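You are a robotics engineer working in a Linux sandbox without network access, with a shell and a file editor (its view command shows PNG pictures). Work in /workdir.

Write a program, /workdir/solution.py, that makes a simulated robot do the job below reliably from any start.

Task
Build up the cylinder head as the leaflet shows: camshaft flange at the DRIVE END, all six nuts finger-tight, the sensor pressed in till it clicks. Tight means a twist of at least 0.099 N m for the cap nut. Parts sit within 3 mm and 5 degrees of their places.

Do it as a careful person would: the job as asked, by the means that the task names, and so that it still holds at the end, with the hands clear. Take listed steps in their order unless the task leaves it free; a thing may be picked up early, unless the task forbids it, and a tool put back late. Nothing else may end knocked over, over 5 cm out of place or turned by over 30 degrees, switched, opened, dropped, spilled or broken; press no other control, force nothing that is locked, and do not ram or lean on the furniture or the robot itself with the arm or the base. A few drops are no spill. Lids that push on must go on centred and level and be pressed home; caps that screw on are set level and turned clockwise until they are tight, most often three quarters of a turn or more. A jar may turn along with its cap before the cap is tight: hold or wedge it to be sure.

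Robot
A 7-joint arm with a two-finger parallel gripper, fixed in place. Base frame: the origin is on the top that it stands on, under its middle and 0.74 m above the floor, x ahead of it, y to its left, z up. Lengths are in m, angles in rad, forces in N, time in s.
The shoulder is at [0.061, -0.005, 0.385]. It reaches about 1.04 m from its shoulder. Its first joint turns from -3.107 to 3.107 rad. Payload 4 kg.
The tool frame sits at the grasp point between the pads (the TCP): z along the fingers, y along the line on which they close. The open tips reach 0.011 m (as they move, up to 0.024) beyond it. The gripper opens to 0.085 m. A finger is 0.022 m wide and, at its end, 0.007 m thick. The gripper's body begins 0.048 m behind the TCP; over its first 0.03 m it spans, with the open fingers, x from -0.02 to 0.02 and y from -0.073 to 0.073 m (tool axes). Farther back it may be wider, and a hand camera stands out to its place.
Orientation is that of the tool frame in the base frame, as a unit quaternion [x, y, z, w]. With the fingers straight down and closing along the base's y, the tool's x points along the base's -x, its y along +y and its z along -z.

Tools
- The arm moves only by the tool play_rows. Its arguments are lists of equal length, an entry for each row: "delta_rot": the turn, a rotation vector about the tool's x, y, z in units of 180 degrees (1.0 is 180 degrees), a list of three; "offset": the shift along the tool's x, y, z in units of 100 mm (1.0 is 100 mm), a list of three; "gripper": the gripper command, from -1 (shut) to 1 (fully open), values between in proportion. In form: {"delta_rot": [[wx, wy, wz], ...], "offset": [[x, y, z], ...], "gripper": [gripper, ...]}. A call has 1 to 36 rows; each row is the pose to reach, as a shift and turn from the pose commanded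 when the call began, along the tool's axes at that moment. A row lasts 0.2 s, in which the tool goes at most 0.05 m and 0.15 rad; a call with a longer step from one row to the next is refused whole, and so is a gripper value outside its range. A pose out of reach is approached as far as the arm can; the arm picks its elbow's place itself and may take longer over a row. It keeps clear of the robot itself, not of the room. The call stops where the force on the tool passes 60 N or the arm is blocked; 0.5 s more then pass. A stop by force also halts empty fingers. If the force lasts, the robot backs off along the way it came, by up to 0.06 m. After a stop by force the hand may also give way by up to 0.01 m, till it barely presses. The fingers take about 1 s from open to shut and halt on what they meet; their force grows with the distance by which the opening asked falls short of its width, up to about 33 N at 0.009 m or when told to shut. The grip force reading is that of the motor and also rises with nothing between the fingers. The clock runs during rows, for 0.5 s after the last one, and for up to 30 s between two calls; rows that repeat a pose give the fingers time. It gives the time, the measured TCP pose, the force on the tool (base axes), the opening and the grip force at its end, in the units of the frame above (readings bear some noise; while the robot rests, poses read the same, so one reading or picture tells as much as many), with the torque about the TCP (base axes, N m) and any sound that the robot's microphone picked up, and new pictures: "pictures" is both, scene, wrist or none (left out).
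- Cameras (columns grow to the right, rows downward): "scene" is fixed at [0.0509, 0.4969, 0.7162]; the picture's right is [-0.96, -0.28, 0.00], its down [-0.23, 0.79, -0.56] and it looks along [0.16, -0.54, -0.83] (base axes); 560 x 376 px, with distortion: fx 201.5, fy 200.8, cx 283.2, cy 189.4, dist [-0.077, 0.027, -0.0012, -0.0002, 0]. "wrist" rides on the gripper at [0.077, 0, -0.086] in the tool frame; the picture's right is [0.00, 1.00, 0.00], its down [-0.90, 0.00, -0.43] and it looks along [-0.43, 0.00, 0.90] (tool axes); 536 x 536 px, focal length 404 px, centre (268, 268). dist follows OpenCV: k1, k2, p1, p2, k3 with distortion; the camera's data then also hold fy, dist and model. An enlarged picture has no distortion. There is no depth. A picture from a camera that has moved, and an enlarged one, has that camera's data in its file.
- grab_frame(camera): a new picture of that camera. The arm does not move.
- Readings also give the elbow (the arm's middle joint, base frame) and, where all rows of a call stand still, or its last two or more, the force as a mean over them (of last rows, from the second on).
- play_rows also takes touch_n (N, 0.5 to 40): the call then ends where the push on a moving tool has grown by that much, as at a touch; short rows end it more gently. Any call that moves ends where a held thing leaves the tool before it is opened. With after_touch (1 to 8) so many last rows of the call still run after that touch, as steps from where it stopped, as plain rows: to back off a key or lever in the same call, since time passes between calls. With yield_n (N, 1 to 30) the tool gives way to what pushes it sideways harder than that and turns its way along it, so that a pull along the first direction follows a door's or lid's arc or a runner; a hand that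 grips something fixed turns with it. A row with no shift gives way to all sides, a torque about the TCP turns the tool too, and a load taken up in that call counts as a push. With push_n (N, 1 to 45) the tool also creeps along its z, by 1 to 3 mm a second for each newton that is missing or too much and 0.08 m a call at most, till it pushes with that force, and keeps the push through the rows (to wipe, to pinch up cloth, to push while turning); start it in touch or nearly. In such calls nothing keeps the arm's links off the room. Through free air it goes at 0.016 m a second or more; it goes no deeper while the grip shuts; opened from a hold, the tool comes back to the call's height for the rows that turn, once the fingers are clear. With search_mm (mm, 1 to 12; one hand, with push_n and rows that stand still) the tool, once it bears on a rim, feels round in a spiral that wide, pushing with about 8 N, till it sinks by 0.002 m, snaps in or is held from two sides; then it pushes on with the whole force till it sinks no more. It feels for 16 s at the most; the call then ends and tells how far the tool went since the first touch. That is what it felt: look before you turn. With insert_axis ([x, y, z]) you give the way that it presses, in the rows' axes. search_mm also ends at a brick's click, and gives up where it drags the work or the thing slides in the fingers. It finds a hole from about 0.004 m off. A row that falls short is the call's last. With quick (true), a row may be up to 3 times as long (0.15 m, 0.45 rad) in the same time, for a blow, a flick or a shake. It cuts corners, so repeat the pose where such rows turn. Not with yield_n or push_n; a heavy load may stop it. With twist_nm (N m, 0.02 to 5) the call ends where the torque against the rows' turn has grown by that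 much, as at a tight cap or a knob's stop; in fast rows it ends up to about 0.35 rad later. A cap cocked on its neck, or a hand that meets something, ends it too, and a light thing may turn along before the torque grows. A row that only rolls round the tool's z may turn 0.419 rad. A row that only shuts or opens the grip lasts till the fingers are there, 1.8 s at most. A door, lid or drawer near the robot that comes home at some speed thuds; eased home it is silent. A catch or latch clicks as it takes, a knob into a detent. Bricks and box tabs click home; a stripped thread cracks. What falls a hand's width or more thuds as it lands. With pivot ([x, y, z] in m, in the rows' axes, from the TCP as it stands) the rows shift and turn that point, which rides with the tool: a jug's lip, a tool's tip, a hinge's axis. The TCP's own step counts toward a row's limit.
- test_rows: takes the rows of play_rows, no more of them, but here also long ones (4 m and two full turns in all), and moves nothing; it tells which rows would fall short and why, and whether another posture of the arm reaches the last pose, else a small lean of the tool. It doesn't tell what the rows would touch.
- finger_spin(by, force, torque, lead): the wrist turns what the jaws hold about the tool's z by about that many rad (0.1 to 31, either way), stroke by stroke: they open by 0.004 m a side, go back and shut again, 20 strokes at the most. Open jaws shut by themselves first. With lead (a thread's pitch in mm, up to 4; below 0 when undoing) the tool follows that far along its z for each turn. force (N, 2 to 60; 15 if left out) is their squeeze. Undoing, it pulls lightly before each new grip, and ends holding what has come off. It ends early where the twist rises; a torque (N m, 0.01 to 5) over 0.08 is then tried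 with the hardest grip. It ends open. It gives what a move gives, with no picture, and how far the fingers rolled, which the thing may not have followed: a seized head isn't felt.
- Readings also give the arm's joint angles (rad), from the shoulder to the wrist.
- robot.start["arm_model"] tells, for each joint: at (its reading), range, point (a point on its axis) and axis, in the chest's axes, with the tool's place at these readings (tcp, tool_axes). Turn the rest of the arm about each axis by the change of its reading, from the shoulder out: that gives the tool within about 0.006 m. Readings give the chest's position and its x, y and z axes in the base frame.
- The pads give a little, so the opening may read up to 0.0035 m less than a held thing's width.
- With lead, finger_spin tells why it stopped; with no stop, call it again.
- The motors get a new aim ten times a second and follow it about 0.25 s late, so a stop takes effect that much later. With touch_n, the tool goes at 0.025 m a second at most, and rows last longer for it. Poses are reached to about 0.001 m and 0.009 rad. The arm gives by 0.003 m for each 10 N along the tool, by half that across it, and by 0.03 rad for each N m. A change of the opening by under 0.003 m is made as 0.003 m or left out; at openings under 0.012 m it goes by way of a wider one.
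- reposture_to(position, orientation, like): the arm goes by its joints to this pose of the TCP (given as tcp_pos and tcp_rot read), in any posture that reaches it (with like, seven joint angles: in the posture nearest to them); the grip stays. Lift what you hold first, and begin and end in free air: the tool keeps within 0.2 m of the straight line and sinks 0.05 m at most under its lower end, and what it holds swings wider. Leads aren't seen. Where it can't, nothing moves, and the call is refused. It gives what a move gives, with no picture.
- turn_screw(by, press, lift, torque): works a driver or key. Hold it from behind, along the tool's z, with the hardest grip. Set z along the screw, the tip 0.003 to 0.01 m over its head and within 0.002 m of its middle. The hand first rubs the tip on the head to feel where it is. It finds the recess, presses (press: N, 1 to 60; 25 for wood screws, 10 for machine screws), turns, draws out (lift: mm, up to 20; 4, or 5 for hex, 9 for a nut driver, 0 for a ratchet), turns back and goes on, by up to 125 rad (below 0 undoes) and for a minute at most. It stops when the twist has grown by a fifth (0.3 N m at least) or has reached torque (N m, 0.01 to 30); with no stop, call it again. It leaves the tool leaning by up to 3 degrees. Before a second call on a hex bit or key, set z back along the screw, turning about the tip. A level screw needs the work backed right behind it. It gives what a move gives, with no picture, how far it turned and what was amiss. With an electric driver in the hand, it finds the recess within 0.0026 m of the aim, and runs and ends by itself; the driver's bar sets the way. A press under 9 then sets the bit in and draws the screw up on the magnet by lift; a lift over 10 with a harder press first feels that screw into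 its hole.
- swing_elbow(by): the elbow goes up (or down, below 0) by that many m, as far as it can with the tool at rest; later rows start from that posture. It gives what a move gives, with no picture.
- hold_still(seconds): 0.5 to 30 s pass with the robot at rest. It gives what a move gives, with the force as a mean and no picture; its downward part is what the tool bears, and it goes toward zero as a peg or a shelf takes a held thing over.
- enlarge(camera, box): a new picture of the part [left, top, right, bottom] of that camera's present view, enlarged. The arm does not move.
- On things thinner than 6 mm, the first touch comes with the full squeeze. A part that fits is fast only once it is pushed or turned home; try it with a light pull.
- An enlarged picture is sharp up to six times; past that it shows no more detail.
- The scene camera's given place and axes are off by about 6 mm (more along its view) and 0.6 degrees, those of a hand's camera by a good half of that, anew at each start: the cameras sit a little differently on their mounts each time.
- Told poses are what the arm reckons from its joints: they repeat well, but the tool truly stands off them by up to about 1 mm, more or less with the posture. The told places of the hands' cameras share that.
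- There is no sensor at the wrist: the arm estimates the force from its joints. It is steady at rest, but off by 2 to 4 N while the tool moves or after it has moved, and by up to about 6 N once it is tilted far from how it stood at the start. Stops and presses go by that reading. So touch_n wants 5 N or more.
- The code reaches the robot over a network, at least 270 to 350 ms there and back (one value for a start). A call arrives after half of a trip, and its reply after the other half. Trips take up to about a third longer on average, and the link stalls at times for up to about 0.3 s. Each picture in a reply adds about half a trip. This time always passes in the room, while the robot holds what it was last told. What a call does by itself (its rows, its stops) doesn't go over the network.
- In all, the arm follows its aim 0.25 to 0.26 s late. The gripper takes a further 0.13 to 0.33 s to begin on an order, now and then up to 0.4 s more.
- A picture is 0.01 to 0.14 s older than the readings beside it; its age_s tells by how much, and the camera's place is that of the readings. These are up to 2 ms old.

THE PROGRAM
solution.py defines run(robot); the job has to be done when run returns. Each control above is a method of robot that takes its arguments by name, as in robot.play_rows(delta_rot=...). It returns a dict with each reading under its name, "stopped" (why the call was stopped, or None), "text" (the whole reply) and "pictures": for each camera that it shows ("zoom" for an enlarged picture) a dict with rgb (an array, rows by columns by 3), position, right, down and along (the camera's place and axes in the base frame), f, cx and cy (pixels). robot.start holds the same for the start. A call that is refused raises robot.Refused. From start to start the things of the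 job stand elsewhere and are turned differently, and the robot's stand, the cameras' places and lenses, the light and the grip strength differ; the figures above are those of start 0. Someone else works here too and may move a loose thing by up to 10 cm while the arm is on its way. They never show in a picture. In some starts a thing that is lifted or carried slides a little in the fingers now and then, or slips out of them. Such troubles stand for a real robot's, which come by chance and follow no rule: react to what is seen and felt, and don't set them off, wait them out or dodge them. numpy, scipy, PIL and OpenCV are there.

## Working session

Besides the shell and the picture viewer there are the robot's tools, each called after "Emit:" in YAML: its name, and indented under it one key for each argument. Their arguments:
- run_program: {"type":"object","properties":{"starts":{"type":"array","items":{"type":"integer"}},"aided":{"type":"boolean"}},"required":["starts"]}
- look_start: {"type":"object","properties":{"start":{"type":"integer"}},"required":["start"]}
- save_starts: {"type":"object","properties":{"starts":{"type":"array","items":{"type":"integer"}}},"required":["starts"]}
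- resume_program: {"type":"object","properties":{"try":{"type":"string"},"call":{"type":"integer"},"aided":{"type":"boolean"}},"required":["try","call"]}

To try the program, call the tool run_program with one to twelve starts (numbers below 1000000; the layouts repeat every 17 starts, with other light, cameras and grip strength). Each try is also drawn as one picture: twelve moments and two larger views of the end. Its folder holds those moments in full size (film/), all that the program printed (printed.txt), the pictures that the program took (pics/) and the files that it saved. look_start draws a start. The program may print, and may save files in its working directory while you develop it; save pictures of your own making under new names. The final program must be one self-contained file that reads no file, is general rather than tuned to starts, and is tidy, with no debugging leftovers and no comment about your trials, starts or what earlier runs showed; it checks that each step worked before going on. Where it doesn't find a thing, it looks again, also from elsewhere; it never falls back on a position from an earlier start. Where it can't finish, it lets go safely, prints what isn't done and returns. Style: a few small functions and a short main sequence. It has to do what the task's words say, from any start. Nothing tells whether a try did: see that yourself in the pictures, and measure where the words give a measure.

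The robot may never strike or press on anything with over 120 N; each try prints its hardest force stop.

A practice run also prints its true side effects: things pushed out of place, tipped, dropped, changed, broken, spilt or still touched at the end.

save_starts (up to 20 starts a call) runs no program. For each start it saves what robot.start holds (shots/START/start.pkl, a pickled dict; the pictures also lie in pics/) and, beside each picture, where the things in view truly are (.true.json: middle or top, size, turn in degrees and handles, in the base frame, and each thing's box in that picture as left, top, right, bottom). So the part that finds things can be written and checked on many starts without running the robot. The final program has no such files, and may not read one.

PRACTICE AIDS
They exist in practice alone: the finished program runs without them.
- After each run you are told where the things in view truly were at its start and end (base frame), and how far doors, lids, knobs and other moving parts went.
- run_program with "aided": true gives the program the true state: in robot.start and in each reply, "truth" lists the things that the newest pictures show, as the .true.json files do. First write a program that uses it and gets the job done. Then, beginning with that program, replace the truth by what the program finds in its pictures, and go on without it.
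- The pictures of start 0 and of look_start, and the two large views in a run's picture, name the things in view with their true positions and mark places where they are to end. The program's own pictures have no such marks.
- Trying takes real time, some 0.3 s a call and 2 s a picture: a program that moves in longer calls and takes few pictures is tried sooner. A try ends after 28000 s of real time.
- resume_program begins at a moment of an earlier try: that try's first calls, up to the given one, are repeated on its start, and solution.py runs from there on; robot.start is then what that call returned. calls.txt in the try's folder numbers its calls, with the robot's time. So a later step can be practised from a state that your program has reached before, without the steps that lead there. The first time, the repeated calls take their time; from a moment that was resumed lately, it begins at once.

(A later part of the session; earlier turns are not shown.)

Emit:
run_program:
  starts: [84,100,104,69,71,72,73,74,75,76,77,78]

```text
start 84: the program ran to its end; ended at 1929 s after 759 calls; force stops 0; side effects: none; picture: runs/036_start84/film.png
truly, at the start (base frame, m): bucket tappet middle [0.178, -0.209, 0.013], turned 43.0 degrees; bucket tappet middle [0.439, -0.268, 0.013], turned 122.0 degrees; bucket tappet middle [0.467, -0.116, 0.016], turned 12.0 degrees; bucket tappet middle [0.201, -0.056, 0.013], turned 96.0 degrees; bucket tappet middle [0.369, -0.138, 0.016], turned -6.0 degrees; bucket tappet middle [0.291, -0.292, 0.013], turned -177.0 degrees; bucket tappet middle [0.487, -0.332, 0.013], turned 42.0 degrees; bucket tappet middle [0.369, -0.283, 0.013], turned 66.0 degrees; camshaft middle [0.506, 0.197, 0.034],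 turned 85.0 degrees; bearing cap middle [0.365, 0.514, 0.014], turned 156.0 degrees; bearing cap middle [0.478, 0.722, 0.011], turned -119.0 degrees; bearing cap middle [0.473, 0.624, 0.014], turned 180.0 degrees; cap nut middle [0.461, 0.554, 0.009], turned 129.0 degrees; cap nut middle [0.308, 0.521, 0.009], turned 3.0 degrees; cap nut middle [0.447, 0.507, 0.009], turned 13.0 degrees; cap nut middle [0.369, 0.576, 0.009], turned 95.0 degrees
truly, at the end (base frame, m): bucket tappet middle [0.325, 0.286, 0.092], turned -147.0 degrees; bucket tappet middle [0.325, 0.25, 0.092], turned 130.0 degrees; bucket tappet middle [0.325, 0.358, 0.092], turned 118.0 degrees; bucket tappet middle [0.325, 0.322, 0.092], turned -128.0 degrees; camshaft middle [0.325, 0.197, 0.131], turned 90.0 degrees; bearing cap middle [0.325, 0.21, 0.142], turned -90.0 degrees; bearing cap middle [0.325, 0.398, 0.142], turned -90.0 degrees; bearing cap middle [0.325, 0.022, 0.142], turned 90.0 degrees; cap nut middle [0.351, 0.398, 0.159], turned -91.0 degrees; cap nut middle [0.351, 0.21, 0.159], turned -1.0 degrees; cap nut middle [0.299, 0.398, 0.159], turned -75.0 degrees; camshaft sensor middle [0.279, 0.34, 0.102], turned -26.0 degrees; camshaft rest middle [0.506, 0.207, 0.019], turned 85.0 degrees; cylinder head leaflet middle [0.065, 0.603, 0.133], turned 93.0 degrees
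the bearing cap slipped out of the fingers; trying again
The cylinder head is built up.
 real 2341 calls 759

start 100: the program ran to its end; ended at 1799 s after 738 calls; force stops 0; side effects: none; picture: runs/036_start100/film.png
truly, at the start (base frame, m): bucket tappet middle [0.468, -0.135, 0.016], turned -94.0 degrees; bucket tappet middle [0.399, -0.065, 0.016], turned 16.0 degrees; bucket tappet middle [0.433, -0.306, 0.013], turned 105.0 degrees; bucket tappet middle [0.36, -0.164, 0.016], turned -143.0 degrees; bucket tappet middle [0.539, 0.116, 0.013], turned -103.0 degrees; bucket tappet middle [0.196, -0.138, 0.013], turned -25.0 degrees; bucket tappet middle [0.28, -0.193, 0.016], turned -123.0 degrees; bucket tappet middle [0.334, -0.276, 0.013], turned -97.0 degrees; camshaft middle [0.466, 0.189, 0.034], turned 92.0 degrees; bearing cap middle [0.393, 0.452, 0.012], turned -93.0 degrees; bearing cap middle [0.466, 0.567, 0.014], turned 177.0 degrees; bearing cap middle [0.503, 0.686, 0.011], turned -73.0 degrees; cap nut middle [0.296, 0.485, 0.009], turned -132.0 degrees; cap nut middle [0.416, 0.574, 0.009], turned 83.0 degrees; cap nut middle [0.309, 0.589, 0.009], turned -67.0 degrees; cap nut middle [0.411, 0.716, 0.006], turned -78.0 degrees
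truly, at the end (base frame, m): bucket tappet middle [0.325, 0.358, 0.092], turned 167.0 degrees; bucket tappet middle [0.325, 0.25, 0.092], turned -135.0 degrees; bucket tappet middle [0.325, 0.286, 0.092], turned -72.0 degrees; bucket tappet middle [0.325, 0.322, 0.092], turned -42.0 degrees; camshaft middle [0.325, 0.198, 0.131], turned 90.0 degrees; bearing cap middle [0.325, 0.399, 0.142], turned -90.0 degrees; bearing cap middle [0.325, 0.211, 0.142], turned 90.0 degrees; cap nut middle [0.351, 0.21, 0.159], turned 118.0 degrees; cap nut middle [0.299, 0.398, 0.159], turned -165.0 degrees; cap nut middle [0.351, 0.398, 0.159], turned -91.0 degrees; camshaft sensor middle [0.279, 0.34, 0.102], turned -177.0 degrees; cylinder head leaflet middle [0.002, 0.463, 0.133], turned 74.0 degrees; camshaft rest middle [0.465, 0.199, 0.019], turned 92.0 degrees
the tappet did not come up with the fingers; trying again
the tappet slipped out of the fingers; trying again
the tappet slipped out of the fingers; trying again
The cylinder head is built up.
 real 2176 calls 738

start 104: the program ran to its end; ended at 2113 s after 923 calls; force stops 0; side effects: none; picture: runs/036_start104/film.png
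truly, at the start (base frame, m): bucket tappet middle [0.313, -0.142, 0.016], turned 110.0 degrees; bucket tappet middle [0.245, -0.166, 0.016], turned -172.0 degrees; bucket tappet middle [0.382, -0.226, 0.016], turned 163.0 degrees; bucket tappet middle [0.141, -0.119, 0.013], turned 46.0 degrees; bucket tappet middle [0.446, -0.327, 0.013], turned 39.0 degrees; bucket tappet middle [0.285, -0.238, 0.016], turned 20.0 degrees; bucket tappet middle [0.172, -0.318, 0.013], turned -23.0 degrees; camshaft middle [0.409, 0.182, 0.034], turned 89.0 degrees; bearing cap middle [0.384, 0.729, 0.011], turned -10.0 degrees; bearing cap middle [0.423, 0.504, 0.014], turned 154.0 degrees; bearing cap middle [0.17, 0.428, 0.011], turned 167.0 degrees; cap nut middle [0.223, 0.693, 0.006], turned -173.0 degrees; camshaft sensor middle [0.194, 0.156, 0.011], turned -36.0 degrees; sensor stand middle [0.292, -0.077, 0.012], turned 90.0 degrees
truly, at the end (base frame, m): bucket tappet middle [0.275, 0.286, 0.092], turned -117.0 degrees; bucket tappet middle [0.275, 0.098, 0.092], turned -51.0 degrees; bucket tappet middle [0.275, 0.358, 0.092], turned -28.0 degrees; bucket tappet middle [0.275, 0.25, 0.092], turned 122.0 degrees; bucket tappet middle [0.275, 0.322, 0.092], turned -2.0 degrees; bucket tappet middle [0.275, 0.062, 0.092], turned 128.0 degrees; camshaft middle [0.275, 0.198, 0.131], turned 90.0 degrees; bearing cap middle [0.274, 0.21, 0.142], turned 90.0 degrees; bearing cap middle [0.274, 0.022, 0.142], turned -90.0 degrees; bearing cap middle [0.275, 0.399, 0.142], turned 90.0 degrees; cap nut middle [0.301, 0.022, 0.159], turned -176.0 degrees; cap nut middle [0.249, 0.022, 0.159], turned -178.0 degrees; cap nut middle [0.223, 0.693, 0.006], turned -173.0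 degrees; camshaft sensor middle [0.194, 0.156, 0.011], turned -36.0 degrees; sensor stand middle [0.292, -0.077, 0.012], turned 90.0 degrees; camshaft rest middle [0.409, 0.193, 0.019], turned 89.0 degrees
Stopped: a nut does not get tight. Not fitted: {'nut': 3, 'sensor': 1}
 real 2563 calls 923

start 69: the program ran to its end; ended at 2051 s after 892 calls; force stops 0; side effects: none; picture: runs/036_start69/film.png
truly, at the start (base frame, m): bucket tappet middle [0.36, -0.146, 0.016], turned -60.0 degrees; bucket tappet middle [0.498, -0.02, 0.013], turned 10.0 degrees; bucket tappet middle [0.499, -0.193, 0.013], turned 151.0 degrees; bucket tappet middle [0.427, -0.122, 0.016], turned 80.0 degrees; bucket tappet middle [0.383, -0.271, 0.013], turned -2.0 degrees; bucket tappet middle [0.285, -0.314, 0.013], turned -40.0 degrees; bucket tappet middle [0.172, 0.243, 0.013], turned -22.0 degrees; bucket tappet middle [0.145, -0.138, 0.013], turned -25.0 degrees; camshaft middle [0.393, 0.177, 0.034], turned 86.0 degrees; bearing cap middle [0.306, 0.686, 0.013], turned 124.0 degrees; bearing cap middle [0.098, 0.549, 0.011], turned 0.0 degrees; bearing cap middle [0.359, 0.536, 0.014], turned 172.0 degrees; camshaft rest middle [0.393, 0.187, 0.019], turned 86.0 degrees
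truly, at the end (base frame, m): bucket tappet middle [0.275, 0.286, 0.092], turned 70.0 degrees; bucket tappet middle [0.275, 0.25, 0.092], turned -105.0 degrees; bucket tappet middle [0.275, 0.322, 0.092], turned -103.0 degrees; bucket tappet middle [0.275, 0.358, 0.092], turned -85.0 degrees; camshaft middle [0.275, 0.197, 0.131], turned 90.0 degrees; bearing cap middle [0.275, 0.398, 0.142], turned -90.0 degrees; bearing cap middle [0.275, 0.21, 0.142], turned -90.0 degrees; cap nut middle [0.249, 0.398, 0.159], turned -129.0 degrees; cap nut middle [0.301, 0.398, 0.159], turned -120.0 degrees; cap nut middle [0.301, 0.21, 0.159], turned -60.0 degrees; camshaft sensor middle [0.229, 0.34, 0.102], turned -37.0 degrees; camshaft rest middle [0.393, 0.187, 0.019], turned 86.0 degrees; cylinder head leaflet middle [-0.072, 0.539, 0.133], turned 92.0 degrees
the sensor did not come up with the fingers; trying again
the sensor did not come up with the fingers; trying again
The cylinder head is built up.
 real 2434 calls 892

start 71: the program ran to its end; ended at 1884 s after 826 calls; force stops 0; side effects: none; picture: runs/036_start71/film.png
truly, at the start (base frame, m): bucket tappet middle [0.554, -0.235, 0.013], turned -45.0 degrees; bucket tappet middle [0.403, -0.119, 0.016], turned 9.0 degrees; bucket tappet middle [0.228, -0.089, 0.013], turned 43.0 degrees; bucket tappet middle [0.273, -0.354, 0.013], turned -27.0 degrees; bucket tappet middle [0.418, -0.191, 0.016], turned -12.0 degrees; bucket tappet middle [0.547, -0.119, 0.013], turned 39.0 degrees; bucket tappet middle [0.393, -0.247, 0.016], turned -26.0 degrees; bucket tappet middle [0.461, -0.346, 0.013], turned -126.0 degrees; camshaft middle [0.519, 0.188, 0.034], turned 91.0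 degrees; bearing cap middle [0.16, 0.58, 0.011], turned -20.0 degrees; bearing cap middle [0.466, 0.487, 0.014], turned 33.0 degrees; bearing cap middle [0.398, 0.402, 0.013], turned -62.0 degrees; cap nut middle [0.295, 0.492, 0.009], turned 114.0 degrees; cap nut middle [0.128, 0.381, 0.006], turned -72.0 degrees; cap nut middle [0.407, 0.47, 0.009], turned 145.0 degrees; cap nut middle [0.38, 0.567, 0.009], turned 35.0 degrees
truly, at the end (base frame, m): bucket tappet middle [0.324, 0.236, 0.092], turned 57.0 degrees; bucket tappet middle [0.325, 0.272, 0.092], turned 115.0 degrees; bucket tappet middle [0.325, 0.308, 0.092], turned -33.0 degrees; bucket tappet middle [0.324, 0.2, 0.092], turned 147.0 degrees; camshaft middle [0.325, 0.147, 0.131], turned 90.0 degrees; bearing cap middle [0.325, 0.161, 0.142], turned -90.0 degrees; bearing cap middle [0.326, -0.028, 0.142], turned -90.0 degrees; bearing cap middle [0.324, 0.348, 0.142], turned -90.0 degrees; cap nut middle [0.351, 0.348, 0.159], turned 120.0 degrees; cap nut middle [0.351, 0.16, 0.159], turned -150.0 degrees; cap nut middle [0.351, -0.028, 0.159], turned 91.0 degrees; cap nut middle [0.299, -0.028, 0.159], turned 140.0 degrees; cap nut middle [0.299, 0.348, 0.159], turned 109.0 degrees; camshaft sensor middle [0.279, 0.29, 0.102], turned 24.0 degrees; camshaft rest middle [0.518, 0.198, 0.019], turned 91.0 degrees; cylinder head leaflet middle [-0.034, 0.484, 0.133], turned 90.0 degrees
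the tappet did not come up with the fingers; trying again
the tappet slipped out of the fingers; trying again
The cylinder head is built up.
 real 2265 calls 826

start 72: the program ran to its end; ended at 1730 s after 697 calls; force stops 0; side effects: none; picture: runs/036_start72/film.png
truly, at the start (base frame, m): bucket tappet middle [0.23, -0.418, 0.016], turned -53.0 degrees; bucket tappet middle [-0.052, -0.384, 0.013], turned 118.0 degrees; bucket tappet middle [0.16, -0.444, 0.016], turned -11.0 degrees; bucket tappet middle [0.053, -0.567, 0.013], turned 179.0 degrees; bucket tappet middle [0.039, -0.272, 0.013], turned 71.0 degrees; bucket tappet middle [-0.058, -0.496, 0.013], turned 156.0 degrees; bucket tappet middle [0.092, -0.383, 0.016], turned 91.0 degrees; bucket tappet middle [0.115, -0.6, 0.013], turned -72.0 degrees; camshaft middle [0.43, -0.245, 0.034], turned 57.0 degrees; bearing cap middle [0.673, 0.285, 0.011], turned -36.0 degrees; bearing cap middle [0.657, 0.198, 0.014], turned 38.0 degrees; bearing cap middle [0.662, 0.031, 0.014], turned 157.0 degrees; camshaft sensor middle [0.141, -0.242, 0.011], turned 42.0 degrees; sensor stand middle [0.152, -0.332, 0.012], turned 45.0 degrees
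truly, at the end (base frame, m): bucket tappet middle [0.289, -0.171, 0.092], turned 36.0 degrees; bucket tappet middle [0.239, -0.222, 0.092], turned 75.0 degrees; bucket tappet middle [0.264, -0.196, 0.092], turned -11.0 degrees; bucket tappet middle [0.396, -0.063, 0.092], turned -60.0 degrees; bucket tappet middle [0.371, -0.089, 0.092], turned -155.0 degrees; bucket tappet middle [0.314, -0.145, 0.092], turned 127.0 degrees; bucket tappet middle [0.447, -0.012, 0.092], turned -147.0 degrees; bucket tappet middle [0.422, -0.038, 0.092], turned 47.0 degrees; camshaft middle [0.334, -0.126, 0.131], turned 45.0 degrees; bearing cap middle [0.476, 0.016, 0.142], turned -135.0 degrees; bearing cap middle [0.343, -0.116, 0.142], turned 45.0 degrees; bearing cap middle [0.21, -0.25, 0.142], turned 45.0 degrees; cap nut middle [0.228, -0.268, 0.159], turned 62.0 degrees; cap nut middle [0.458, 0.035, 0.159], turned -88.0 degrees; cap nut middle [0.361, -0.135, 0.159], turned -135.0 degrees; cap nut middle [0.325, -0.098, 0.159], turned 33.0 degrees
The cylinder head is built up.
 real 2143 calls 697

start 73: the program ran to its end; ended at 2083 s after 919 calls; force stops 0; side effects: none; picture: runs/036_start73/film.png
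truly, at the start (base frame, m): bucket tappet middle [0.35, -0.085, 0.016], turned 35.0 degrees; bucket tappet middle [0.349, -0.184, 0.016], turned -6.0 degrees; bucket tappet middle [0.356, -0.279, 0.013], turned -125.0 degrees; bucket tappet middle [0.408, -0.023, 0.013], turned 139.0 degrees; bucket tappet middle [0.443, -0.273, 0.013], turned -67.0 degrees; bucket tappet middle [0.306, -0.265, 0.013], turned 1.0 degrees; bucket tappet middle [0.195, -0.11, 0.014], turned -38.0 degrees; bucket tappet middle [0.242, -0.255, 0.015], turned 90.0 degrees; camshaft middle [0.502, 0.21, 0.021], turned 93.0 degrees; bearing cap middle [0.359, 0.441, 0.013], turned 10.0 degrees; bearing cap middle [0.288, 0.679, 0.013], turned 148.0 degrees; bearing cap middle [0.189, 0.5, 0.011], turned -5.0 degrees; cap nut middle [0.401, 0.441, 0.006], turned -20.0 degrees; cap nut middle [0.305, 0.439, 0.006], turned 35.0 degrees; cap nut middle [0.332, 0.537, 0.009], turned 104.0 degrees; cap nut middle [0.367, 0.653, 0.009], turned -81.0 degrees
truly, at the end (base frame, m): bucket tappet middle [0.275, 0.322, 0.092], turned 96.0 degrees; bucket tappet middle [0.275, 0.358, 0.092], turned -102.0 degrees; bucket tappet middle [0.275, 0.25, 0.092], turned 133.0 degrees; bucket tappet middle [0.275, 0.286, 0.092], turned -106.0 degrees; camshaft middle [0.275, 0.197, 0.131], turned 90.0 degrees; bearing cap middle [0.275, 0.399, 0.142], turned -90.0 degrees; bearing cap middle [0.275, 0.211, 0.142], turned 90.0 degrees; cap nut middle [0.301, 0.398, 0.159], turned -93.0 degrees; cap nut middle [0.249, 0.398, 0.159], turned 16.0 degrees; cap nut middle [0.301, 0.21, 0.159], turned 26.0 degrees; camshaft sensor middle [0.229, 0.34, 0.102], turned 81.0 degrees; cylinder head leaflet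 middle [-0.019, 0.54, 0.133], turned 90.0 degrees; camshaft rest middle [0.44, 0.205, 0.019], turned 91.0 degrees
the tappet slipped out of the fingers; trying again
the fingers met something above the tappet; trying again
the tappet slipped out of the fingers; trying again
The cylinder head is built up.
 real 2525 calls 919

start 74: the program ran to its end; ended at 1670 s after 682 calls; force stops 0; side effects: none; picture: runs/036_start74/film.png
truly, at the start (base frame, m): bucket tappet middle [0.512, -0.235, 0.013], turned -58.0 degrees; bucket tappet middle [0.392, -0.046, 0.016], turned -86.0 degrees; bucket tappet middle [0.468, -0.1, 0.016], turned 102.0 degrees; bucket tappet middle [0.34, -0.138, 0.016], turned 154.0 degrees; bucket tappet middle [0.197, -0.23, 0.013], turned -148.0 degrees; bucket tappet middle [0.402, -0.129, 0.016], turned 166.0 degrees; bucket tappet middle [0.545, -0.08, 0.013], turned 14.0 degrees; bucket tappet middle [0.43, -0.253, 0.013], turned -22.0 degrees; camshaft middle [0.476, 0.246, 0.034], turned 98.0 degrees; bearing cap middle [0.374, 0.547, 0.014], turned -60.0 degrees; bearing cap middle [0.355, 0.77, 0.011], turned -111.0 degrees; bearing cap middle [0.252, 0.744, 0.011], turned -127.0 degrees; cap nut middle [0.214, 0.476, 0.006], turned -154.0 degrees; cap nut middle [0.213, 0.61, 0.006], turned -177.0 degrees; cap nut middle [0.462, 0.569, 0.009], turned 108.0 degrees; cap nut middle [0.381, 0.646, 0.009], turned 55.0 degrees
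truly, at the end (base frame, m): bucket tappet middle [0.325, 0.372, 0.092], turned 45.0 degrees; bucket tappet middle [0.325, 0.408, 0.092], turned 5.0 degrees; bucket tappet middle [0.325, 0.3, 0.092], turned 16.0 degrees; bucket tappet middle [0.325, 0.336, 0.092], turned 98.0 degrees; camshaft middle [0.325, 0.247, 0.131], turned 90.0 degrees; bearing cap middle [0.325, 0.448, 0.142], turned -90.0 degrees; bearing cap middle [0.324, 0.072, 0.142], turned 90.0 degrees; bearing cap middle [0.325, 0.261, 0.142], turned 90.0 degrees; cap nut middle [0.299, 0.448, 0.159], turned 169.0 degrees; cap nut middle [0.351, 0.26, 0.159], turned 86.0 degrees; cap nut middle [0.299, 0.072, 0.159], turned -162.0 degrees; cap nut middle [0.351, 0.072, 0.159], turned 177.0 degrees; cap nut middle [0.351, 0.448, 0.159], turned -2.0 degrees; camshaft sensor middle [0.279, 0.39, 0.102], turned 8.0 degrees; cylinder head leaflet middle [0.036, 0.468, 0.133], turned 88.0 degrees; camshaft rest middle [0.474, 0.255, 0.019], turned 98.0 degrees
The cylinder head is built up.
 real 2074 calls 682

start 75: the program ran to its end; ended at 1786 s after 750 calls; force stops 0; side effects: none; picture: runs/036_start75/film.png
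truly, at the start (base frame, m): bucket tappet middle [0.449, -0.026, 0.016], turned 147.0 degrees; bucket tappet middle [0.2, -0.011, 0.013], turned -89.0 degrees; bucket tappet middle [0.41, 0.052, 0.013], turned -152.0 degrees; bucket tappet middle [0.357, -0.23, 0.013], turned -48.0 degrees; bucket tappet middle [0.427, -0.094, 0.016], turned -123.0 degrees; bucket tappet middle [0.529, -0.073, 0.015], turned -171.0 degrees; bucket tappet middle [0.36, -0.142, 0.016], turned 124.0 degrees; bucket tappet middle [0.413, 0.136, 0.013], turned 13.0 degrees; camshaft middle [0.506, 0.24, 0.034], turned 86.0 degrees; bearing cap middle [0.45, 0.517, 0.013], turned 23.0 degrees; bearing cap middle [0.181, 0.38, 0.011], turned -94.0 degrees; bearing cap middle [0.402, 0.791, 0.011], turned -165.0 degrees; cap nut middle [0.508, 0.733, 0.006], turned -47.0 degrees; cap nut middle [0.187, 0.735, 0.006], turned -50.0 degrees; camshaft sensor middle [0.32, -0.082, 0.014], turned -3.0 degrees; sensor stand middle [0.342, -0.027, 0.012], turned 90.0 degrees
truly, at the end (base frame, m): bucket tappet middle [0.325, 0.3, 0.092], turned -14.0 degrees; bucket tappet middle [0.325, 0.409, 0.092], turned 144.0 degrees; bucket tappet middle [0.325, 0.336, 0.092], turned 44.0 degrees; bucket tappet middle [0.325, 0.372, 0.092], turned 100.0 degrees; camshaft middle [0.325, 0.247, 0.131], turned 90.0 degrees; bearing cap middle [0.325, 0.072, 0.142], turned -91.0 degrees; bearing cap middle [0.325, 0.448, 0.142], turned 90.0 degrees; bearing cap middle [0.325, 0.261, 0.142], turned -90.0 degrees; cap nut middle [0.351, 0.448, 0.159], turned -121.0 degrees; cap nut middle [0.299, 0.448, 0.159], turned -42.0 degrees; cap nut middle [0.351, 0.26, 0.159], turned -63.0 degrees; camshaft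 sensor middle [0.279, 0.39, 0.102], turned 14.0 degrees; cylinder head leaflet middle [-0.037, 0.465, 0.133], turned 80.0 degrees; camshaft rest middle [0.506, 0.25, 0.019], turned 86.0 degrees
The cylinder head is built up.
 real 2222 calls 750

start 76: the program ran to its end; ended at 1737 s after 697 calls; force stops 0; side effects: none; picture: runs/036_start76/film.png
truly, at the start (base frame, m): bucket tappet middle [0.418, -0.262, 0.013], turned -104.0 degrees; bucket tappet middle [0.435, -0.099, 0.016], turned -57.0 degrees; bucket tappet middle [0.328, -0.083, 0.016], turned -120.0 degrees; bucket tappet middle [0.414, 0.023, 0.013], turned 174.0 degrees; bucket tappet middle [0.514, -0.245, 0.013], turned -21.0 degrees; bucket tappet middle [0.27, -0.265, 0.013], turned -116.0 degrees; bucket tappet middle [0.166, -0.115, 0.013], turned -45.0 degrees; bucket tappet middle [0.429, 0.164, 0.013], turned 107.0 degrees; camshaft middle [0.506, 0.246, 0.034], turned 93.0 degrees; bearing cap middle [0.242, 0.698, 0.013], turned 42.0 degrees; bearing cap middle [0.359, 0.754, 0.011], turned 178.0 degrees; bearing cap middle [0.415, 0.49, 0.013], turned 14.0 degrees; camshaft sensor middle [0.237, 0.031, 0.011], turned -132.0 degrees; sensor stand middle [0.342, -0.027, 0.012], turned 90.0 degrees; camshaft rest middle [0.505, 0.256, 0.019], turned 93.0 degrees
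truly, at the end (base frame, m): bucket tappet middle [0.325, 0.336, 0.092], turned -74.0 degrees; bucket tappet middle [0.324, 0.408, 0.092], turned -35.0 degrees; bucket tappet middle [0.325, 0.301, 0.092], turned 76.0 degrees; bucket tappet middle [0.325, 0.372, 0.092], turned -179.0 degrees; camshaft middle [0.325, 0.248, 0.131], turned 90.0 degrees; bearing cap middle [0.325, 0.26, 0.142], turned 90.0 degrees; bearing cap middle [0.325, 0.073, 0.142], turned -90.0 degrees; bearing cap middle [0.324, 0.448, 0.142], turned -90.0 degrees; cap nut middle [0.299, 0.448, 0.159], turned 170.0 degrees; cap nut middle [0.351, 0.448, 0.159], turned -30.0 degrees; cap nut middle [0.351, 0.26, 0.159], turned -60.0 degrees; camshaft sensor middle [0.279, 0.39, 0.102], turned 110.0 degrees; camshaft rest middle [0.504, 0.256, 0.019], turned 93.0 degrees; cylinder head leaflet middle [0.003, 0.619, 0.133], turned 85.0 degrees
the tappet did not come up with the fingers; trying again
The cylinder head is built up.
 real 2179 calls 697

start 77: the program ran to its end; ended at 2001 s after 819 calls; force stops 0; side effects: none; picture: runs/036_start77/film.png
truly, at the start (base frame, m): bucket tappet middle [0.346, -0.099, 0.016], turned 142.0 degrees; bucket tappet middle [0.193, -0.146, 0.013], turned -179.0 degrees; bucket tappet middle [0.412, 0.159, 0.013], turned -42.0 degrees; bucket tappet middle [0.394, -0.27, 0.013], turned 179.0 degrees; bucket tappet middle [0.477, -0.019, 0.016], turned -37.0 degrees; bucket tappet middle [0.546, -0.009, 0.013], turned -68.0 degrees; bucket tappet middle [0.249, -0.044, 0.015], turned 84.0 degrees; bucket tappet middle [0.495, -0.235, 0.013], turned -88.0 degrees; camshaft middle [0.495, 0.27, 0.034], turned 93.0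 degrees; bearing cap middle [0.341, 0.574, 0.014], turned -12.0 degrees; bearing cap middle [0.365, 0.758, 0.011], turned 72.0 degrees; bearing cap middle [0.436, 0.595, 0.014], turned 14.0 degrees; cap nut middle [0.285, 0.535, 0.009], turned 152.0 degrees; cap nut middle [0.177, 0.49, 0.006], turned 59.0 degrees; cap nut middle [0.328, 0.656, 0.009], turned 107.0 degrees; cap nut middle [0.299, 0.621, 0.009], turned -68.0 degrees
truly, at the end (base frame, m): bucket tappet middle [0.325, 0.372, 0.092], turned -52.0 degrees; bucket tappet middle [0.325, 0.184, 0.092], turned -73.0 degrees; bucket tappet middle [0.325, 0.409, 0.092], turned -122.0 degrees; bucket tappet middle [0.325, 0.3, 0.092], turned -47.0 degrees; bucket tappet middle [0.325, 0.112, 0.092], turned 57.0 degrees; bucket tappet middle [0.325, 0.336, 0.092], turned 83.0 degrees; bucket tappet middle [0.325, 0.148, 0.092], turned 22.0 degrees; bucket tappet middle [0.325, 0.22, 0.092], turned 33.0 degrees; camshaft middle [0.325, 0.247, 0.131], turned 90.0 degrees; bearing cap middle [0.325, 0.072, 0.142], turned 90.0 degrees; bearing cap middle [0.325, 0.448, 0.142], turned -90.0 degrees; bearing cap middle [0.325, 0.261, 0.142], turned 90.0 degrees; cap nut middle [0.351, 0.26, 0.159], turned 32.0 degrees; cap nut middle [0.299, 0.26, 0.159], turned -14.0 degrees; cap nut middle [0.299, 0.448, 0.159], turned 104.0 degrees; cap nut middle [0.299, 0.072, 0.159], turned -145.0 degrees
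the nut did not come up with the fingers; trying again
The cylinder head is built up.
 real 2444 calls 819

start 78: the program ran to its end; ended at 1669 s after 693 calls; force stops 0; side effects: none; picture: runs/036_start78/film.png
truly, at the start (base frame, m): bucket tappet middle [0.483, -0.173, 0.016], turned -114.0 degrees; bucket tappet middle [0.501, -0.252, 0.013], turned -165.0 degrees; bucket tappet middle [0.419, 0.188, 0.013], turned 89.0 degrees; bucket tappet middle [0.421, 0.065, 0.013], turned 33.0 degrees; bucket tappet middle [0.396, -0.098, 0.016], turned -45.0 degrees; bucket tappet middle [0.206, 0.055, 0.013], turned -62.0 degrees; bucket tappet middle [0.195, -0.118, 0.013], turned -113.0 degrees; bucket tappet middle [0.406, -0.035, 0.016], turned 136.0 degrees; camshaft middle [0.507, 0.277, 0.034], turned 91.0 degrees; bearing cap middle [0.46, 0.587, 0.014], turned -170.0 degrees; bearing cap middle [0.467, 0.679, 0.014], turned -138.0 degrees; bearing cap middle [0.243, 0.52, 0.011], turned -161.0 degrees; cap nut middle [0.378, 0.581, 0.009], turned 1.0 degrees; cap nut middle [0.36, 0.547, 0.009], turned 100.0 degrees; cap nut middle [0.295, 0.555, 0.009], turned 27.0 degrees; cap nut middle [0.312, 0.609, 0.009], turned 64.0 degrees
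truly, at the end (base frame, m): bucket tappet middle [0.325, 0.372, 0.092], turned -178.0 degrees; bucket tappet middle [0.325, 0.408, 0.092], turned 137.0 degrees; bucket tappet middle [0.325, 0.336, 0.092], turned 87.0 degrees; bucket tappet middle [0.325, 0.3, 0.092], turned -118.0 degrees; camshaft middle [0.325, 0.248, 0.131], turned 90.0 degrees; bearing cap middle [0.325, 0.073, 0.142], turned -90.0 degrees; bearing cap middle [0.325, 0.26, 0.142], turned 90.0 degrees; bearing cap middle [0.325, 0.448, 0.142], turned 90.0 degrees; cap nut middle [0.351, 0.26, 0.159], turned 119.0 degrees; cap nut middle [0.351, 0.072, 0.159], turned -31.0 degrees; cap nut middle [0.299, 0.448, 0.159], turned 108.0 degrees; cap nut middle [0.299, 0.072, 0.159], turned -102.0 degrees; cap nut middle [0.351, 0.448, 0.159], turned -122.0 degrees; camshaft sensor middle [0.279, 0.39, 0.102], turned 45.0 degrees; cylinder head leaflet middle [0.052, 0.458, 0.133], turned 73.0 degrees; camshaft rest middle [0.506, 0.287, 0.019], turned 91.0 degrees
The cylinder head is built up.
 real 2016 calls 693
```

```bash
cd /workdir; cp -r dev/src dev/src_036; f=runs/036_start104/out.txt; grep -n -E "seated nut|tight|plan nut|held" $f | tail -22 | cut -c1-140; n=$(grep -n "plan nut" $f | tail -1 | cut -d: -f1); sed -n "$n,$((n+50))p" $f | cut -c1-190
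```

```text
937:  [815] stroke<run_nut_down twist_nm=0.25 n15 t1886 H[-192.1,13.9,188.4] L20 F[2,-1,4] w0.0 e0 j[-0.3,0.7,-0.2] stopped in row 13: the h
943:  [821] stroke<run_nut_down twist_nm=0.25 n15 t1899 H[-192.5,14.5,188.2] L20 F[0,0,3] w0.0 e0 j[-0.3,0.7,-0.2] stopped in row 13: the he
949:  [827] stroke<run_nut_down twist_nm=0.25 n15 t1912 H[-194.2,14.8,188.0] L20 F[0,0,1] w0.0 e0 j[-0.3,0.7,-0.3] stopped in row 14: the he
955:  [833] stroke<run_nut_down twist_nm=0.25 n15 t1926 H[-195.9,15.1,187.8] L20 F[2,1,2] w0.0 e0 j[-0.4,0.7,-0.3] stopped in row 14: the he
961:  [839] stroke<run_nut_down twist_nm=0.25 n15 t1938 H[-182.9,16.2,188.8] L20 F[0,1,4] w0.0 e-2 j[0.1,0.8,-0.0] stopped in row 7: the hel
967:  [845] stroke<run_nut_down twist_nm=0.25 n15 t1949 H[-195.6,15.4,187.8] L19 F[0,0,0] w0.0 e0 j[-0.4,0.7,-0.3] stopped in row 14: the he
973:  [851] stroke<run_nut_down twist_nm=0.25 n15 t1963 H[-194.5,15.0,187.9] L19 F[-2,0,2] w0.0 e0 j[-0.3,0.7,-0.3] stopped in row 14: the h
979:  [857] stroke<run_nut_down twist_nm=0.25 n15 t1976 H[-194.1,14.8,188.3] L20 F[0,0,3] w0.0 e0 j[-0.3,0.7,-0.3] stopped in row 14: the he
985:  [863] stroke<run_nut_down twist_nm=0.25 n15 t1990 H[-193.5,14.4,188.1] L20 F[1,-1,2] w0.0 e0 j[-0.3,0.7,-0.2] stopped in row 13: the h
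991:  [869] stroke<run_nut_down twist_nm=0.25 n15 t2002 H[-191.2,14.4,188.4] L20 F[0,0,4] w0.0 e-0 j[-0.3,0.7,-0.2] stopped in row 13: the h
997:  [875] stroke<run_nut_down twist_nm=0.25 n15 t2016 H[-196.8,16.2,187.8] L20 F[0,0,4] w0.0 e0 j[-0.4,0.7,-0.3] stopped in row 15: the he
1003:  [881] stroke<run_nut_down twist_nm=0.25 n15 t2029 H[-193.8,14.4,188.2] L20 F[2,2,2] w0.0 e0 j[-0.3,0.7,-0.2] stopped in row 13: the h
1009:  [887] stroke<run_nut_down twist_nm=0.25 n15 t2041 H[-183.2,15.6,188.8] L20 F[0,0,4] w0.0 e-2 j[0.1,0.8,-0.0] stopped in row 7: the he
1015:  [893] stroke<run_nut_down twist_nm=0.25 n15 t2052 H[-194.5,14.7,187.9] L20 F[2,-2,2] w0.0 e0 j[-0.4,0.7,-0.3] stopped in row 14: the 
1021:  [899] stroke<run_nut_down twist_nm=0.25 n15 t2066 H[-192.3,14.2,188.2] L20 F[0,0,4] w0.0 e-0 j[-0.3,0.7,-0.2] stopped in row 13: the 
1027:  [905] stroke<run_nut_down twist_nm=0.25 n15 t2079 H[-195.7,15.3,188.0] L20 F[2,-1,2] w0.0 e0 j[-0.4,0.7,-0.3] stopped in row 14: the 
1033:  [911] stroke<run_nut_down twist_nm=0.25 n15 t2091 H[-184.8,14.8,188.3] L19 F[-1,-1,2] w0.0 e-2 j[0.0,0.8,-0.0] stopped in row 7: the 
1034:  [912] stroke<run_nut_down  n1 t2092 H[-186.5,14.0,188.2] L19 F[0,0,3] w0.0 e-1 j[-0.0,0.8,-0.1] stopped in row 1: the held thing left
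1039:  [917] stroke<run_nut_down twist_nm=0.25 n15 t2103 H[-197.4,16.7,187.6] L20 F[0,-1,2] w0.0 e0 j[-0.4,0.7,-0.3] stopped in row 15: the 
1044: tight False
1046: seated nut -0.4
1047:Stopped: a nut does not get tight. Not fitted: {'nut': 3, 'sensor': 1}
 plan nut q0 [402,-36,9] ax[0,0,100] s0.48 c5 w13 True True
  [413] travel<approach  n24 t1024 H[403.4,-32.4,85.7] L8 F[0,0,2] w29.3 e-0 j[0.1,1.2,1.2] 
  [414] pic 70 approach
 locate nut q0 [403,-35,10] ax[0,0,100] s0.50 d[-1,1,1,0,0,-32]
 find nut:  q0 [403,-35,10] ax[0,0,100] s0.54
  [415] move<grasp  n1 t1026 H[404.5,-33.1,72.5] L8 F[0,1,2] w29.3 e-0 j[0.1,1.2,1.1] 
  [416] feel<grasp touch_n=8 n3 t1028 H[403.8,-32.7,46.4] L8 F[-2,-1,3] w29.3 e-0 j[0.1,1.1,1.1] 
  [417] feel<grasp touch_n=8 n2 t1029 H[403.9,-33.8,32.4] L8 F[0,0,1] w29.3 e-0 j[0.1,1.1,1.1] 
  [418] grip<grasp  n1 t1031 H[404.0,-33.8,32.6] L8 F[0,0,1] w12.7 e-0 j[0.1,1.1,1.1] mean force: [-0.43, 0.37, 1.07]
  [419] feel<grasp touch_n=25 n1 t1032 H[403.6,-33.4,40.0] L8 F[-1,0,1] w12.7 e-0 j[0.1,1.1,1.1] 
  [420] travel<carry  n32 t1040 H[-187.4,25.1,213.7] L8 F[-2,-1,1] w12.7 e5 j[-0.2,0.7,0.2] 
  [421] pic 71 insert
 held [1,1,23]
  [422] move<insert  n1 t1041 H[-187.3,25.0,202.7] L7 F[-1,-1,1] w12.7 e5 j[-0.3,0.6,0.3] 
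  [423] feel<insert touch_n=6 n2 t1043 H[-188.4,25.8,194.3] L7 F[0,-1,3] w12.7 e6 j[-0.3,0.6,0.3] stopped in row 2: the force on the tool changed by as much as was asked; the commanded pose 
  [424] push<insert push_n=10 search_mm=4 n2 t1049 H[-188.1,24.9,189.6] L7 F[1,0,3] w12.7 e6 j[-0.3,0.5,0.3] mean force: [0.15, -1.92, 9.41] | the tool went since the first touch: [0.0, -0.0
  [425] stroke<catch_thread  n2 t1050 H[-188.3,25.0,189.5] L7 F[0,1,4] w12.7 e6 j[-0.4,0.6,0.2] 
  [426] grip<let_go  n1 t1052 H[-188.3,25.0,189.5] L7 F[1,0,0] w23.1 e6 j[-0.4,0.6,0.2] mean force: [0.68, 0.13, 0.41]
  [427] move<let_go  n2 t1053 H[-188.2,25.1,243.6] L7 F[1,0,1] w23.1 e2 j[-0.2,0.8,-0.1] 
  [428] pic 72 inspect
 seated nut 7.3
  [429] travel<run_nut_down  n13 t1058 H[-180.0,22.0,214.7] L20 F[-1,-1,2] w23.1 e4 j[0.1,0.8,0.6] 
  [430] move<run_nut_down  n1 t1059 H[-180.6,21.5,184.8] L20 F[1,1,1] w23.1 e5 j[0.1,0.6,0.6] 
  [431] grip<run_nut_down  n1 t1060 H[-180.6,21.5,184.7] L20 F[1,0,1] w13.3 e5 j[0.1,0.6,0.6] mean force: [0.47, 0.48, 1.0]
  [432] stroke<run_nut_down twist_nm=0.25 n15 t1064 H[-195.2,21.3,184.2] L21 F[0,1,4] w12.7 e10 j[-0.7,0.8,0.1] 
  [433] grip<run_nut_down  n1 t1066 H[-195.2,21.3,184.2] L21 F[2,-1,-1] w22.0 e10 j[-0.7,0.8,0.1] mean force: [1.37, -0.61, -0.36]
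  [434] stroke<run_nut_down  n15 t1070 H[-179.8,22.1,184.4] L20 F[0,-3,2] w22.0 e5 j[0.1,0.6,0.6] 
  [435] move<run_nut_down  n1 t1071 H[-179.9,21.7,184.0] L20 F[0,-3,3] w22.0 e5 j[0.1,0.6,0.6] 
  [436] grip<run_nut_down  n1 t1073 H[-180.4,21.3,183.8] L20 F[3,-1,2] w12.7 e5 j[0.1,0.6,0.6] mean force: [2.3, -0.9, 2.06]
  [437] stroke<run_nut_down twist_nm=0.25 n15 t1077 H[-195.7,21.2,183.5] L20 F[1,0,1] w12.7 e10 j[-0.7,0.8,0.1] 
  [438] grip<run_nut_down  n1 t1078 H[-195.6,21.2,183.4] L20 F[-1,0,1] w22.0 e10 j[-0.7,0.8,0.1] mean force: [-0.12, 0.12, 1.21]
  [439] stroke<run_nut_down  n15 t1082 H[-180.2,21.6,183.5] L20 F[0,-1,1] w22.0 e5 j[0.1,0.6,0.6] 
  [440] move<run_nut_down  n1 t1083 H[-181.0,22.2,184.5] L20 F[-1,0,2] w22.0 e5 j[0.1,0.6,0.6] 
  [441] grip<run_nut_down  n1 t1085 H[-181.1,21.9,184.4] L20 F[0,0,3] w12.7 e5 j[0.1,0.6,0.6] mean force: [-0.56, -0.14, 2.71]
  [442] stroke<run_nut_down twist_nm=0.25 n15 t1089 H[-194.6,21.9,183.8] L20 F[-1,0,1] w12.7 e10 j[-0.7,0.8,0.1] 
  [443] grip<run_nut_down  n1 t1090 H[-194.6,21.9,183.8] L20 F[-1,0,1] w22.0 e10 j[-0.7,0.8,0.1] mean force: [-0.73, -0.1, 0.82]
  [444] stroke<run_nut_down  n15 t1094 H[-180.5,21.7,183.7] L20 F[2,0,0] w22.0 e5 j[0.1,0.6,0.6] 
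  [445] move<run_nut_down  n1 t1095 H[-180.4,21.6,184.8] L20 F[2,0,1] w22.0 e5 j[0.1,0.6,0.6] 
  [446] grip<run_nut_down  n1 t1097 H[-180.3,21.5,184.8] L20 F[1,0,2] w12.7 e5 j[0.1,0.6,0.6] mean force: [0.89, -0.33, 1.5]
  [447] stroke<run_nut_down twist_nm=0.25 n15 t1100 H[-195.3,21.4,184.0] L20 F[2,0,5] w12.7 e10 j[-0.7,0.8,0.1] 
  [448] grip<run_nut_down  n1 t1102 H[-195.3,21.4,184.0] L20 F[1,-1,1] w22.0 e10 j[-0.7,0.8,0.1] mean force: [1.12, -0.82, 1.68]
  [449] stroke<run_nut_down  n15 t1106 H[-180.0,22.2,184.5] L20 F[-1,0,1] w22.0 e5 j[0.1,0.6,0.6] 
  [450] move<run_nut_down  n1 t1107 H[-180.6,21.5,184.1] L20 F[1,1,2] w22.0 e5 j[0.1,0.6,0.6] 
  [451] grip<run_nut_down  n1 t1109 H[-180.5,21.7,184.2] L20 F[0,2,2] w12.7 e5 j[0.1,0.6,0.6] mean force: [0.73, 1.34, 1.76]
  [452] stroke<run_nut_down twist_nm=0.25 n15 t1113 H[-195.0,21.3,183.7] L20 F[3,2,0] w12.7 e10 j[-0.7,0.8,0.1] 
  [453] grip<run_nut_down  n1 t1114 H[-195.0,21.3,183.6] L20 F[2,0,0] w22.0 e10 j[-0.7,0.8,0.1] mean force: [1.77, 0.41, -0.05]
  [454] stroke<run_nut_down  n15 t1118 H[-180.2,22.4,183.9] L20 F[1,0,3] w22.0 e5 j[0.1,0.6,0.6] 
  [455] move<run_nut_down  n1 t1119 H[-180.5,22.2,184.7] L20 F[1,0,2] w22.0 e5 j[0.1,0.6,0.6] 
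  [456] grip<run_nut_down  n1 t1120 H[-180.6,21.5,184.9] L20 F[2,-2,2] w12.7 e5 j[0.1,0.6,0.6] mean force: [1.08, -1.02, 2.1]
  [457] stroke<run_nut_down twist_nm=0.25 n15 t1124 H[-195.1,21.3,184.4] L20 F[-2,-2,6] w12.7 e10 j[-0.7,0.8,0.1] 
  [458] grip<run_nut_down  n1 t1126 H[-195.1,21.5,183.2] L20 F[-2,-1,1] w22.0 e10 j[-0.7,0.8,0.1] mean force: [-1.44, -1.06, 3.04]
```

```bash
cd /workdir; f=runs/036_start104/out.txt; n=$(grep -n "plan nut" $f | tail -1 | cut -d: -f1); sed -n "$((n+50)),\$p" $f | grep -v -E "w22.0|w21.9" | sed 's/<run_nut_down//; s/twist_nm=0.25/T/; s/mean force.*//; s/ e[-0-9]* j\[[^]]*\]//; s/stopped in row/row/' | cut -c1-130 | sed -n '14,75p'
```

```text
  [492] stroke T n15 t1209 H[-195.3,21.5,184.3] L20 F[4,0,5] w12.7 
  [496] grip  n1 t1218 H[-180.6,21.6,184.7] L20 F[0,-1,2] w12.7 
  [497] stroke T n15 t1222 H[-195.1,21.3,184.2] L20 F[0,-1,3] w12.7 
  [501] grip  n1 t1229 H[-181.1,22.0,184.8] L20 F[2,0,2] w12.7 
  [502] stroke T n15 t1233 H[-194.5,21.8,184.3] L20 F[0,1,4] w12.7 
  [506] grip  n1 t1241 H[-180.7,21.7,184.5] L20 F[1,0,2] w12.7 
  [507] stroke T n15 t1245 H[-194.9,21.5,184.0] L20 F[1,3,0] w12.7 
  [511] grip  n1 t1254 H[-180.9,21.7,184.9] L20 F[4,0,-1] w12.7 
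  [512] stroke T n15 t1258 H[-194.9,21.7,184.3] L20 F[-2,-3,5] w12.7 
  [516] grip  n1 t1266 H[-180.5,21.3,184.8] L20 F[4,-2,0] w12.7 
  [517] stroke T n15 t1270 H[-195.1,21.5,184.4] L20 F[-1,-3,5] w12.7 
  [521] grip  n1 t1278 H[-180.3,21.5,184.7] L20 F[0,-1,0] w12.7 
  [522] stroke T n15 t1280 H[-183.2,17.5,186.4] L20 F[2,-1,9] w12.7 row 5: the torque grew by the amount asked; the commanded pose
  [523] stroke  n1 t1281 H[-182.9,16.1,188.4] L20 F[1,3,9] w0.0 
  [527] grip  n1 t1288 H[-180.8,21.7,183.0] L20 F[-2,0,1] w14.8 
  [528] stroke T n15 t1292 H[-192.7,18.7,182.6] L20 F[1,2,1] w14.0 row 14: the torque grew by the amount asked; the commanded pose
  [529] stroke  n1 t1294 H[-193.4,19.9,182.5] L20 F[-1,-1,1] w14.4 
  [530] grip  n1 t1295 H[-193.4,19.9,182.5] L20 F[-1,0,1] w22.4 
  [531] stroke  n13 t1299 H[-180.2,21.5,182.8] L20 F[0,0,2] w22.4 
  [532] move  n1 t1300 H[-180.5,21.8,184.6] L20 F[0,-1,-1] w22.4 
  [533] grip  n1 t1301 H[-180.6,21.6,184.5] L20 F[1,-2,0] w14.8 
  [534] stroke T n15 t1304 H[-183.2,16.0,188.8] L20 F[0,1,2] w0.0 row 6: the held thing left the tool; the commanded pose is now t
  [535] stroke  n1 t1305 H[-184.6,14.9,188.6] L20 F[-1,0,3] w0.0 
  [539] grip  n1 t1311 H[-180.9,21.7,184.4] L20 F[2,-1,2] w14.8 
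  [540] stroke T n15 t1314 H[-182.8,16.2,188.9] L20 F[1,0,3] w0.0 row 6: the held thing left the tool; the commanded pose is now t
  [541] stroke  n1 t1315 H[-184.2,16.0,189.0] L20 F[0,0,1] w0.0 
  [545] grip  n1 t1322 H[-180.8,21.7,184.3] L20 F[0,-1,1] w14.8 
  [546] stroke T n15 t1324 H[-182.3,16.1,188.6] L20 F[1,-1,2] w0.0 row 6: the held thing left the tool; the commanded pose is now 
  [547] stroke  n1 t1325 H[-183.1,15.3,188.7] L20 F[0,-1,4] w0.0 
  [551] grip  n1 t1332 H[-180.7,21.6,184.9] L20 F[1,0,0] w14.8 
  [552] stroke T n15 t1334 H[-181.9,16.1,188.5] L20 F[0,0,1] w0.0 row 6: the held thing left the tool; the commanded pose is now t
  [553] stroke  n1 t1335 H[-183.3,15.0,188.7] L20 F[1,0,3] w0.0 
  [557] grip  n1 t1342 H[-180.8,21.8,184.9] L20 F[1,0,2] w14.8 
  [558] stroke T n15 t1344 H[-181.7,16.6,188.8] L20 F[-1,-1,2] w0.0 row 6: the held thing left the tool; the commanded pose is now
  [559] stroke  n1 t1345 H[-183.4,15.9,189.0] L20 F[-1,-1,4] w0.0 
  [563] grip  n1 t1352 H[-180.9,21.8,184.5] L20 F[2,-2,2] w14.8 
  [564] stroke T n15 t1354 H[-182.9,15.3,188.7] L20 F[0,-1,0] w0.0 row 6: the held thing left the tool; the commanded pose is now 
  [565] stroke  n1 t1356 H[-184.2,14.4,188.5] L20 F[-1,0,1] w0.0 
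  [569] grip  n1 t1362 H[-180.9,21.8,184.4] L20 F[3,-2,1] w14.8 
  [570] stroke T n15 t1365 H[-183.8,15.0,188.7] L20 F[-1,0,2] w0.0 row 7: the held thing left the tool; the commanded pose is now 
  [571] stroke  n1 t1366 H[-185.8,14.5,188.7] L20 F[1,-2,1] w0.0 
  [575] grip  n1 t1373 H[-180.7,21.7,184.3] L20 F[1,1,2] w14.8 
  [576] stroke T n15 t1377 H[-191.7,13.8,188.5] L20 F[0,1,2] w0.0 row 13: the held thing left the tool; the commanded pose is now 
  [577] stroke  n1 t1378 H[-192.9,14.0,188.1] L20 F[1,0,4] w0.0 
 tight False
  [581] pic 73 inspect
 seated nut -0.3
  [584] grip  n1 t1389 H[-180.7,21.7,184.3] L20 F[0,0,3] w14.8 
  [585] stroke T n15 t1393 H[-193.4,14.3,188.3] L20 F[-1,-1,4] w0.0 row 13: the held thing left the tool; the commanded pose is no
  [586] stroke  n1 t1394 H[-195.0,15.0,188.2] L20 F[1,0,3] w0.0 
  [590] grip  n1 t1402 H[-181.0,21.7,184.1] L20 F[1,0,3] w14.8 
  [591] stroke T n15 t1407 H[-194.3,15.1,188.1] L20 F[1,0,5] w0.0 row 14: the held thing left the tool; the commanded pose is now 
  [592] stroke  n1 t1408 H[-195.2,16.0,188.4] L20 F[1,-1,1] w0.0 
  [596] grip  n1 t1416 H[-180.2,21.4,184.8] L20 F[3,-1,0] w14.8 
  [597] stroke T n15 t1420 H[-195.6,15.4,188.0] L20 F[1,-2,3] w0.0 row 14: the held thing left the tool; the commanded pose is now
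  [598] stroke  n1 t1422 H[-196.5,16.9,188.3] L20 F[1,-2,1] w0.0 
  [602] grip  n1 t1430 H[-180.6,21.8,184.0] L20 F[-1,1,3] w14.8 
  [603] stroke T n15 t1434 H[-195.3,15.2,188.1] L20 F[0,0,1] w0.0 row 14: the held thing left the tool; the commanded pose is now 
  [604] stroke  n1 t1435 H[-196.4,16.5,188.1] L20 F[0,-2,0] w0.0 
  [608] grip  n1 t1443 H[-180.5,21.6,184.1] L20 F[-1,-1,1] w14.8 
  [609] stroke T n15 t1447 H[-195.5,15.3,188.0] L20 F[2,-1,2] w0.0 row 14: the held thing left the tool; the commanded pose is now
  [610] stroke  n1 t1448 H[-196.6,16.5,188.2] L20 F[-1,-1,2] w0.0 
```

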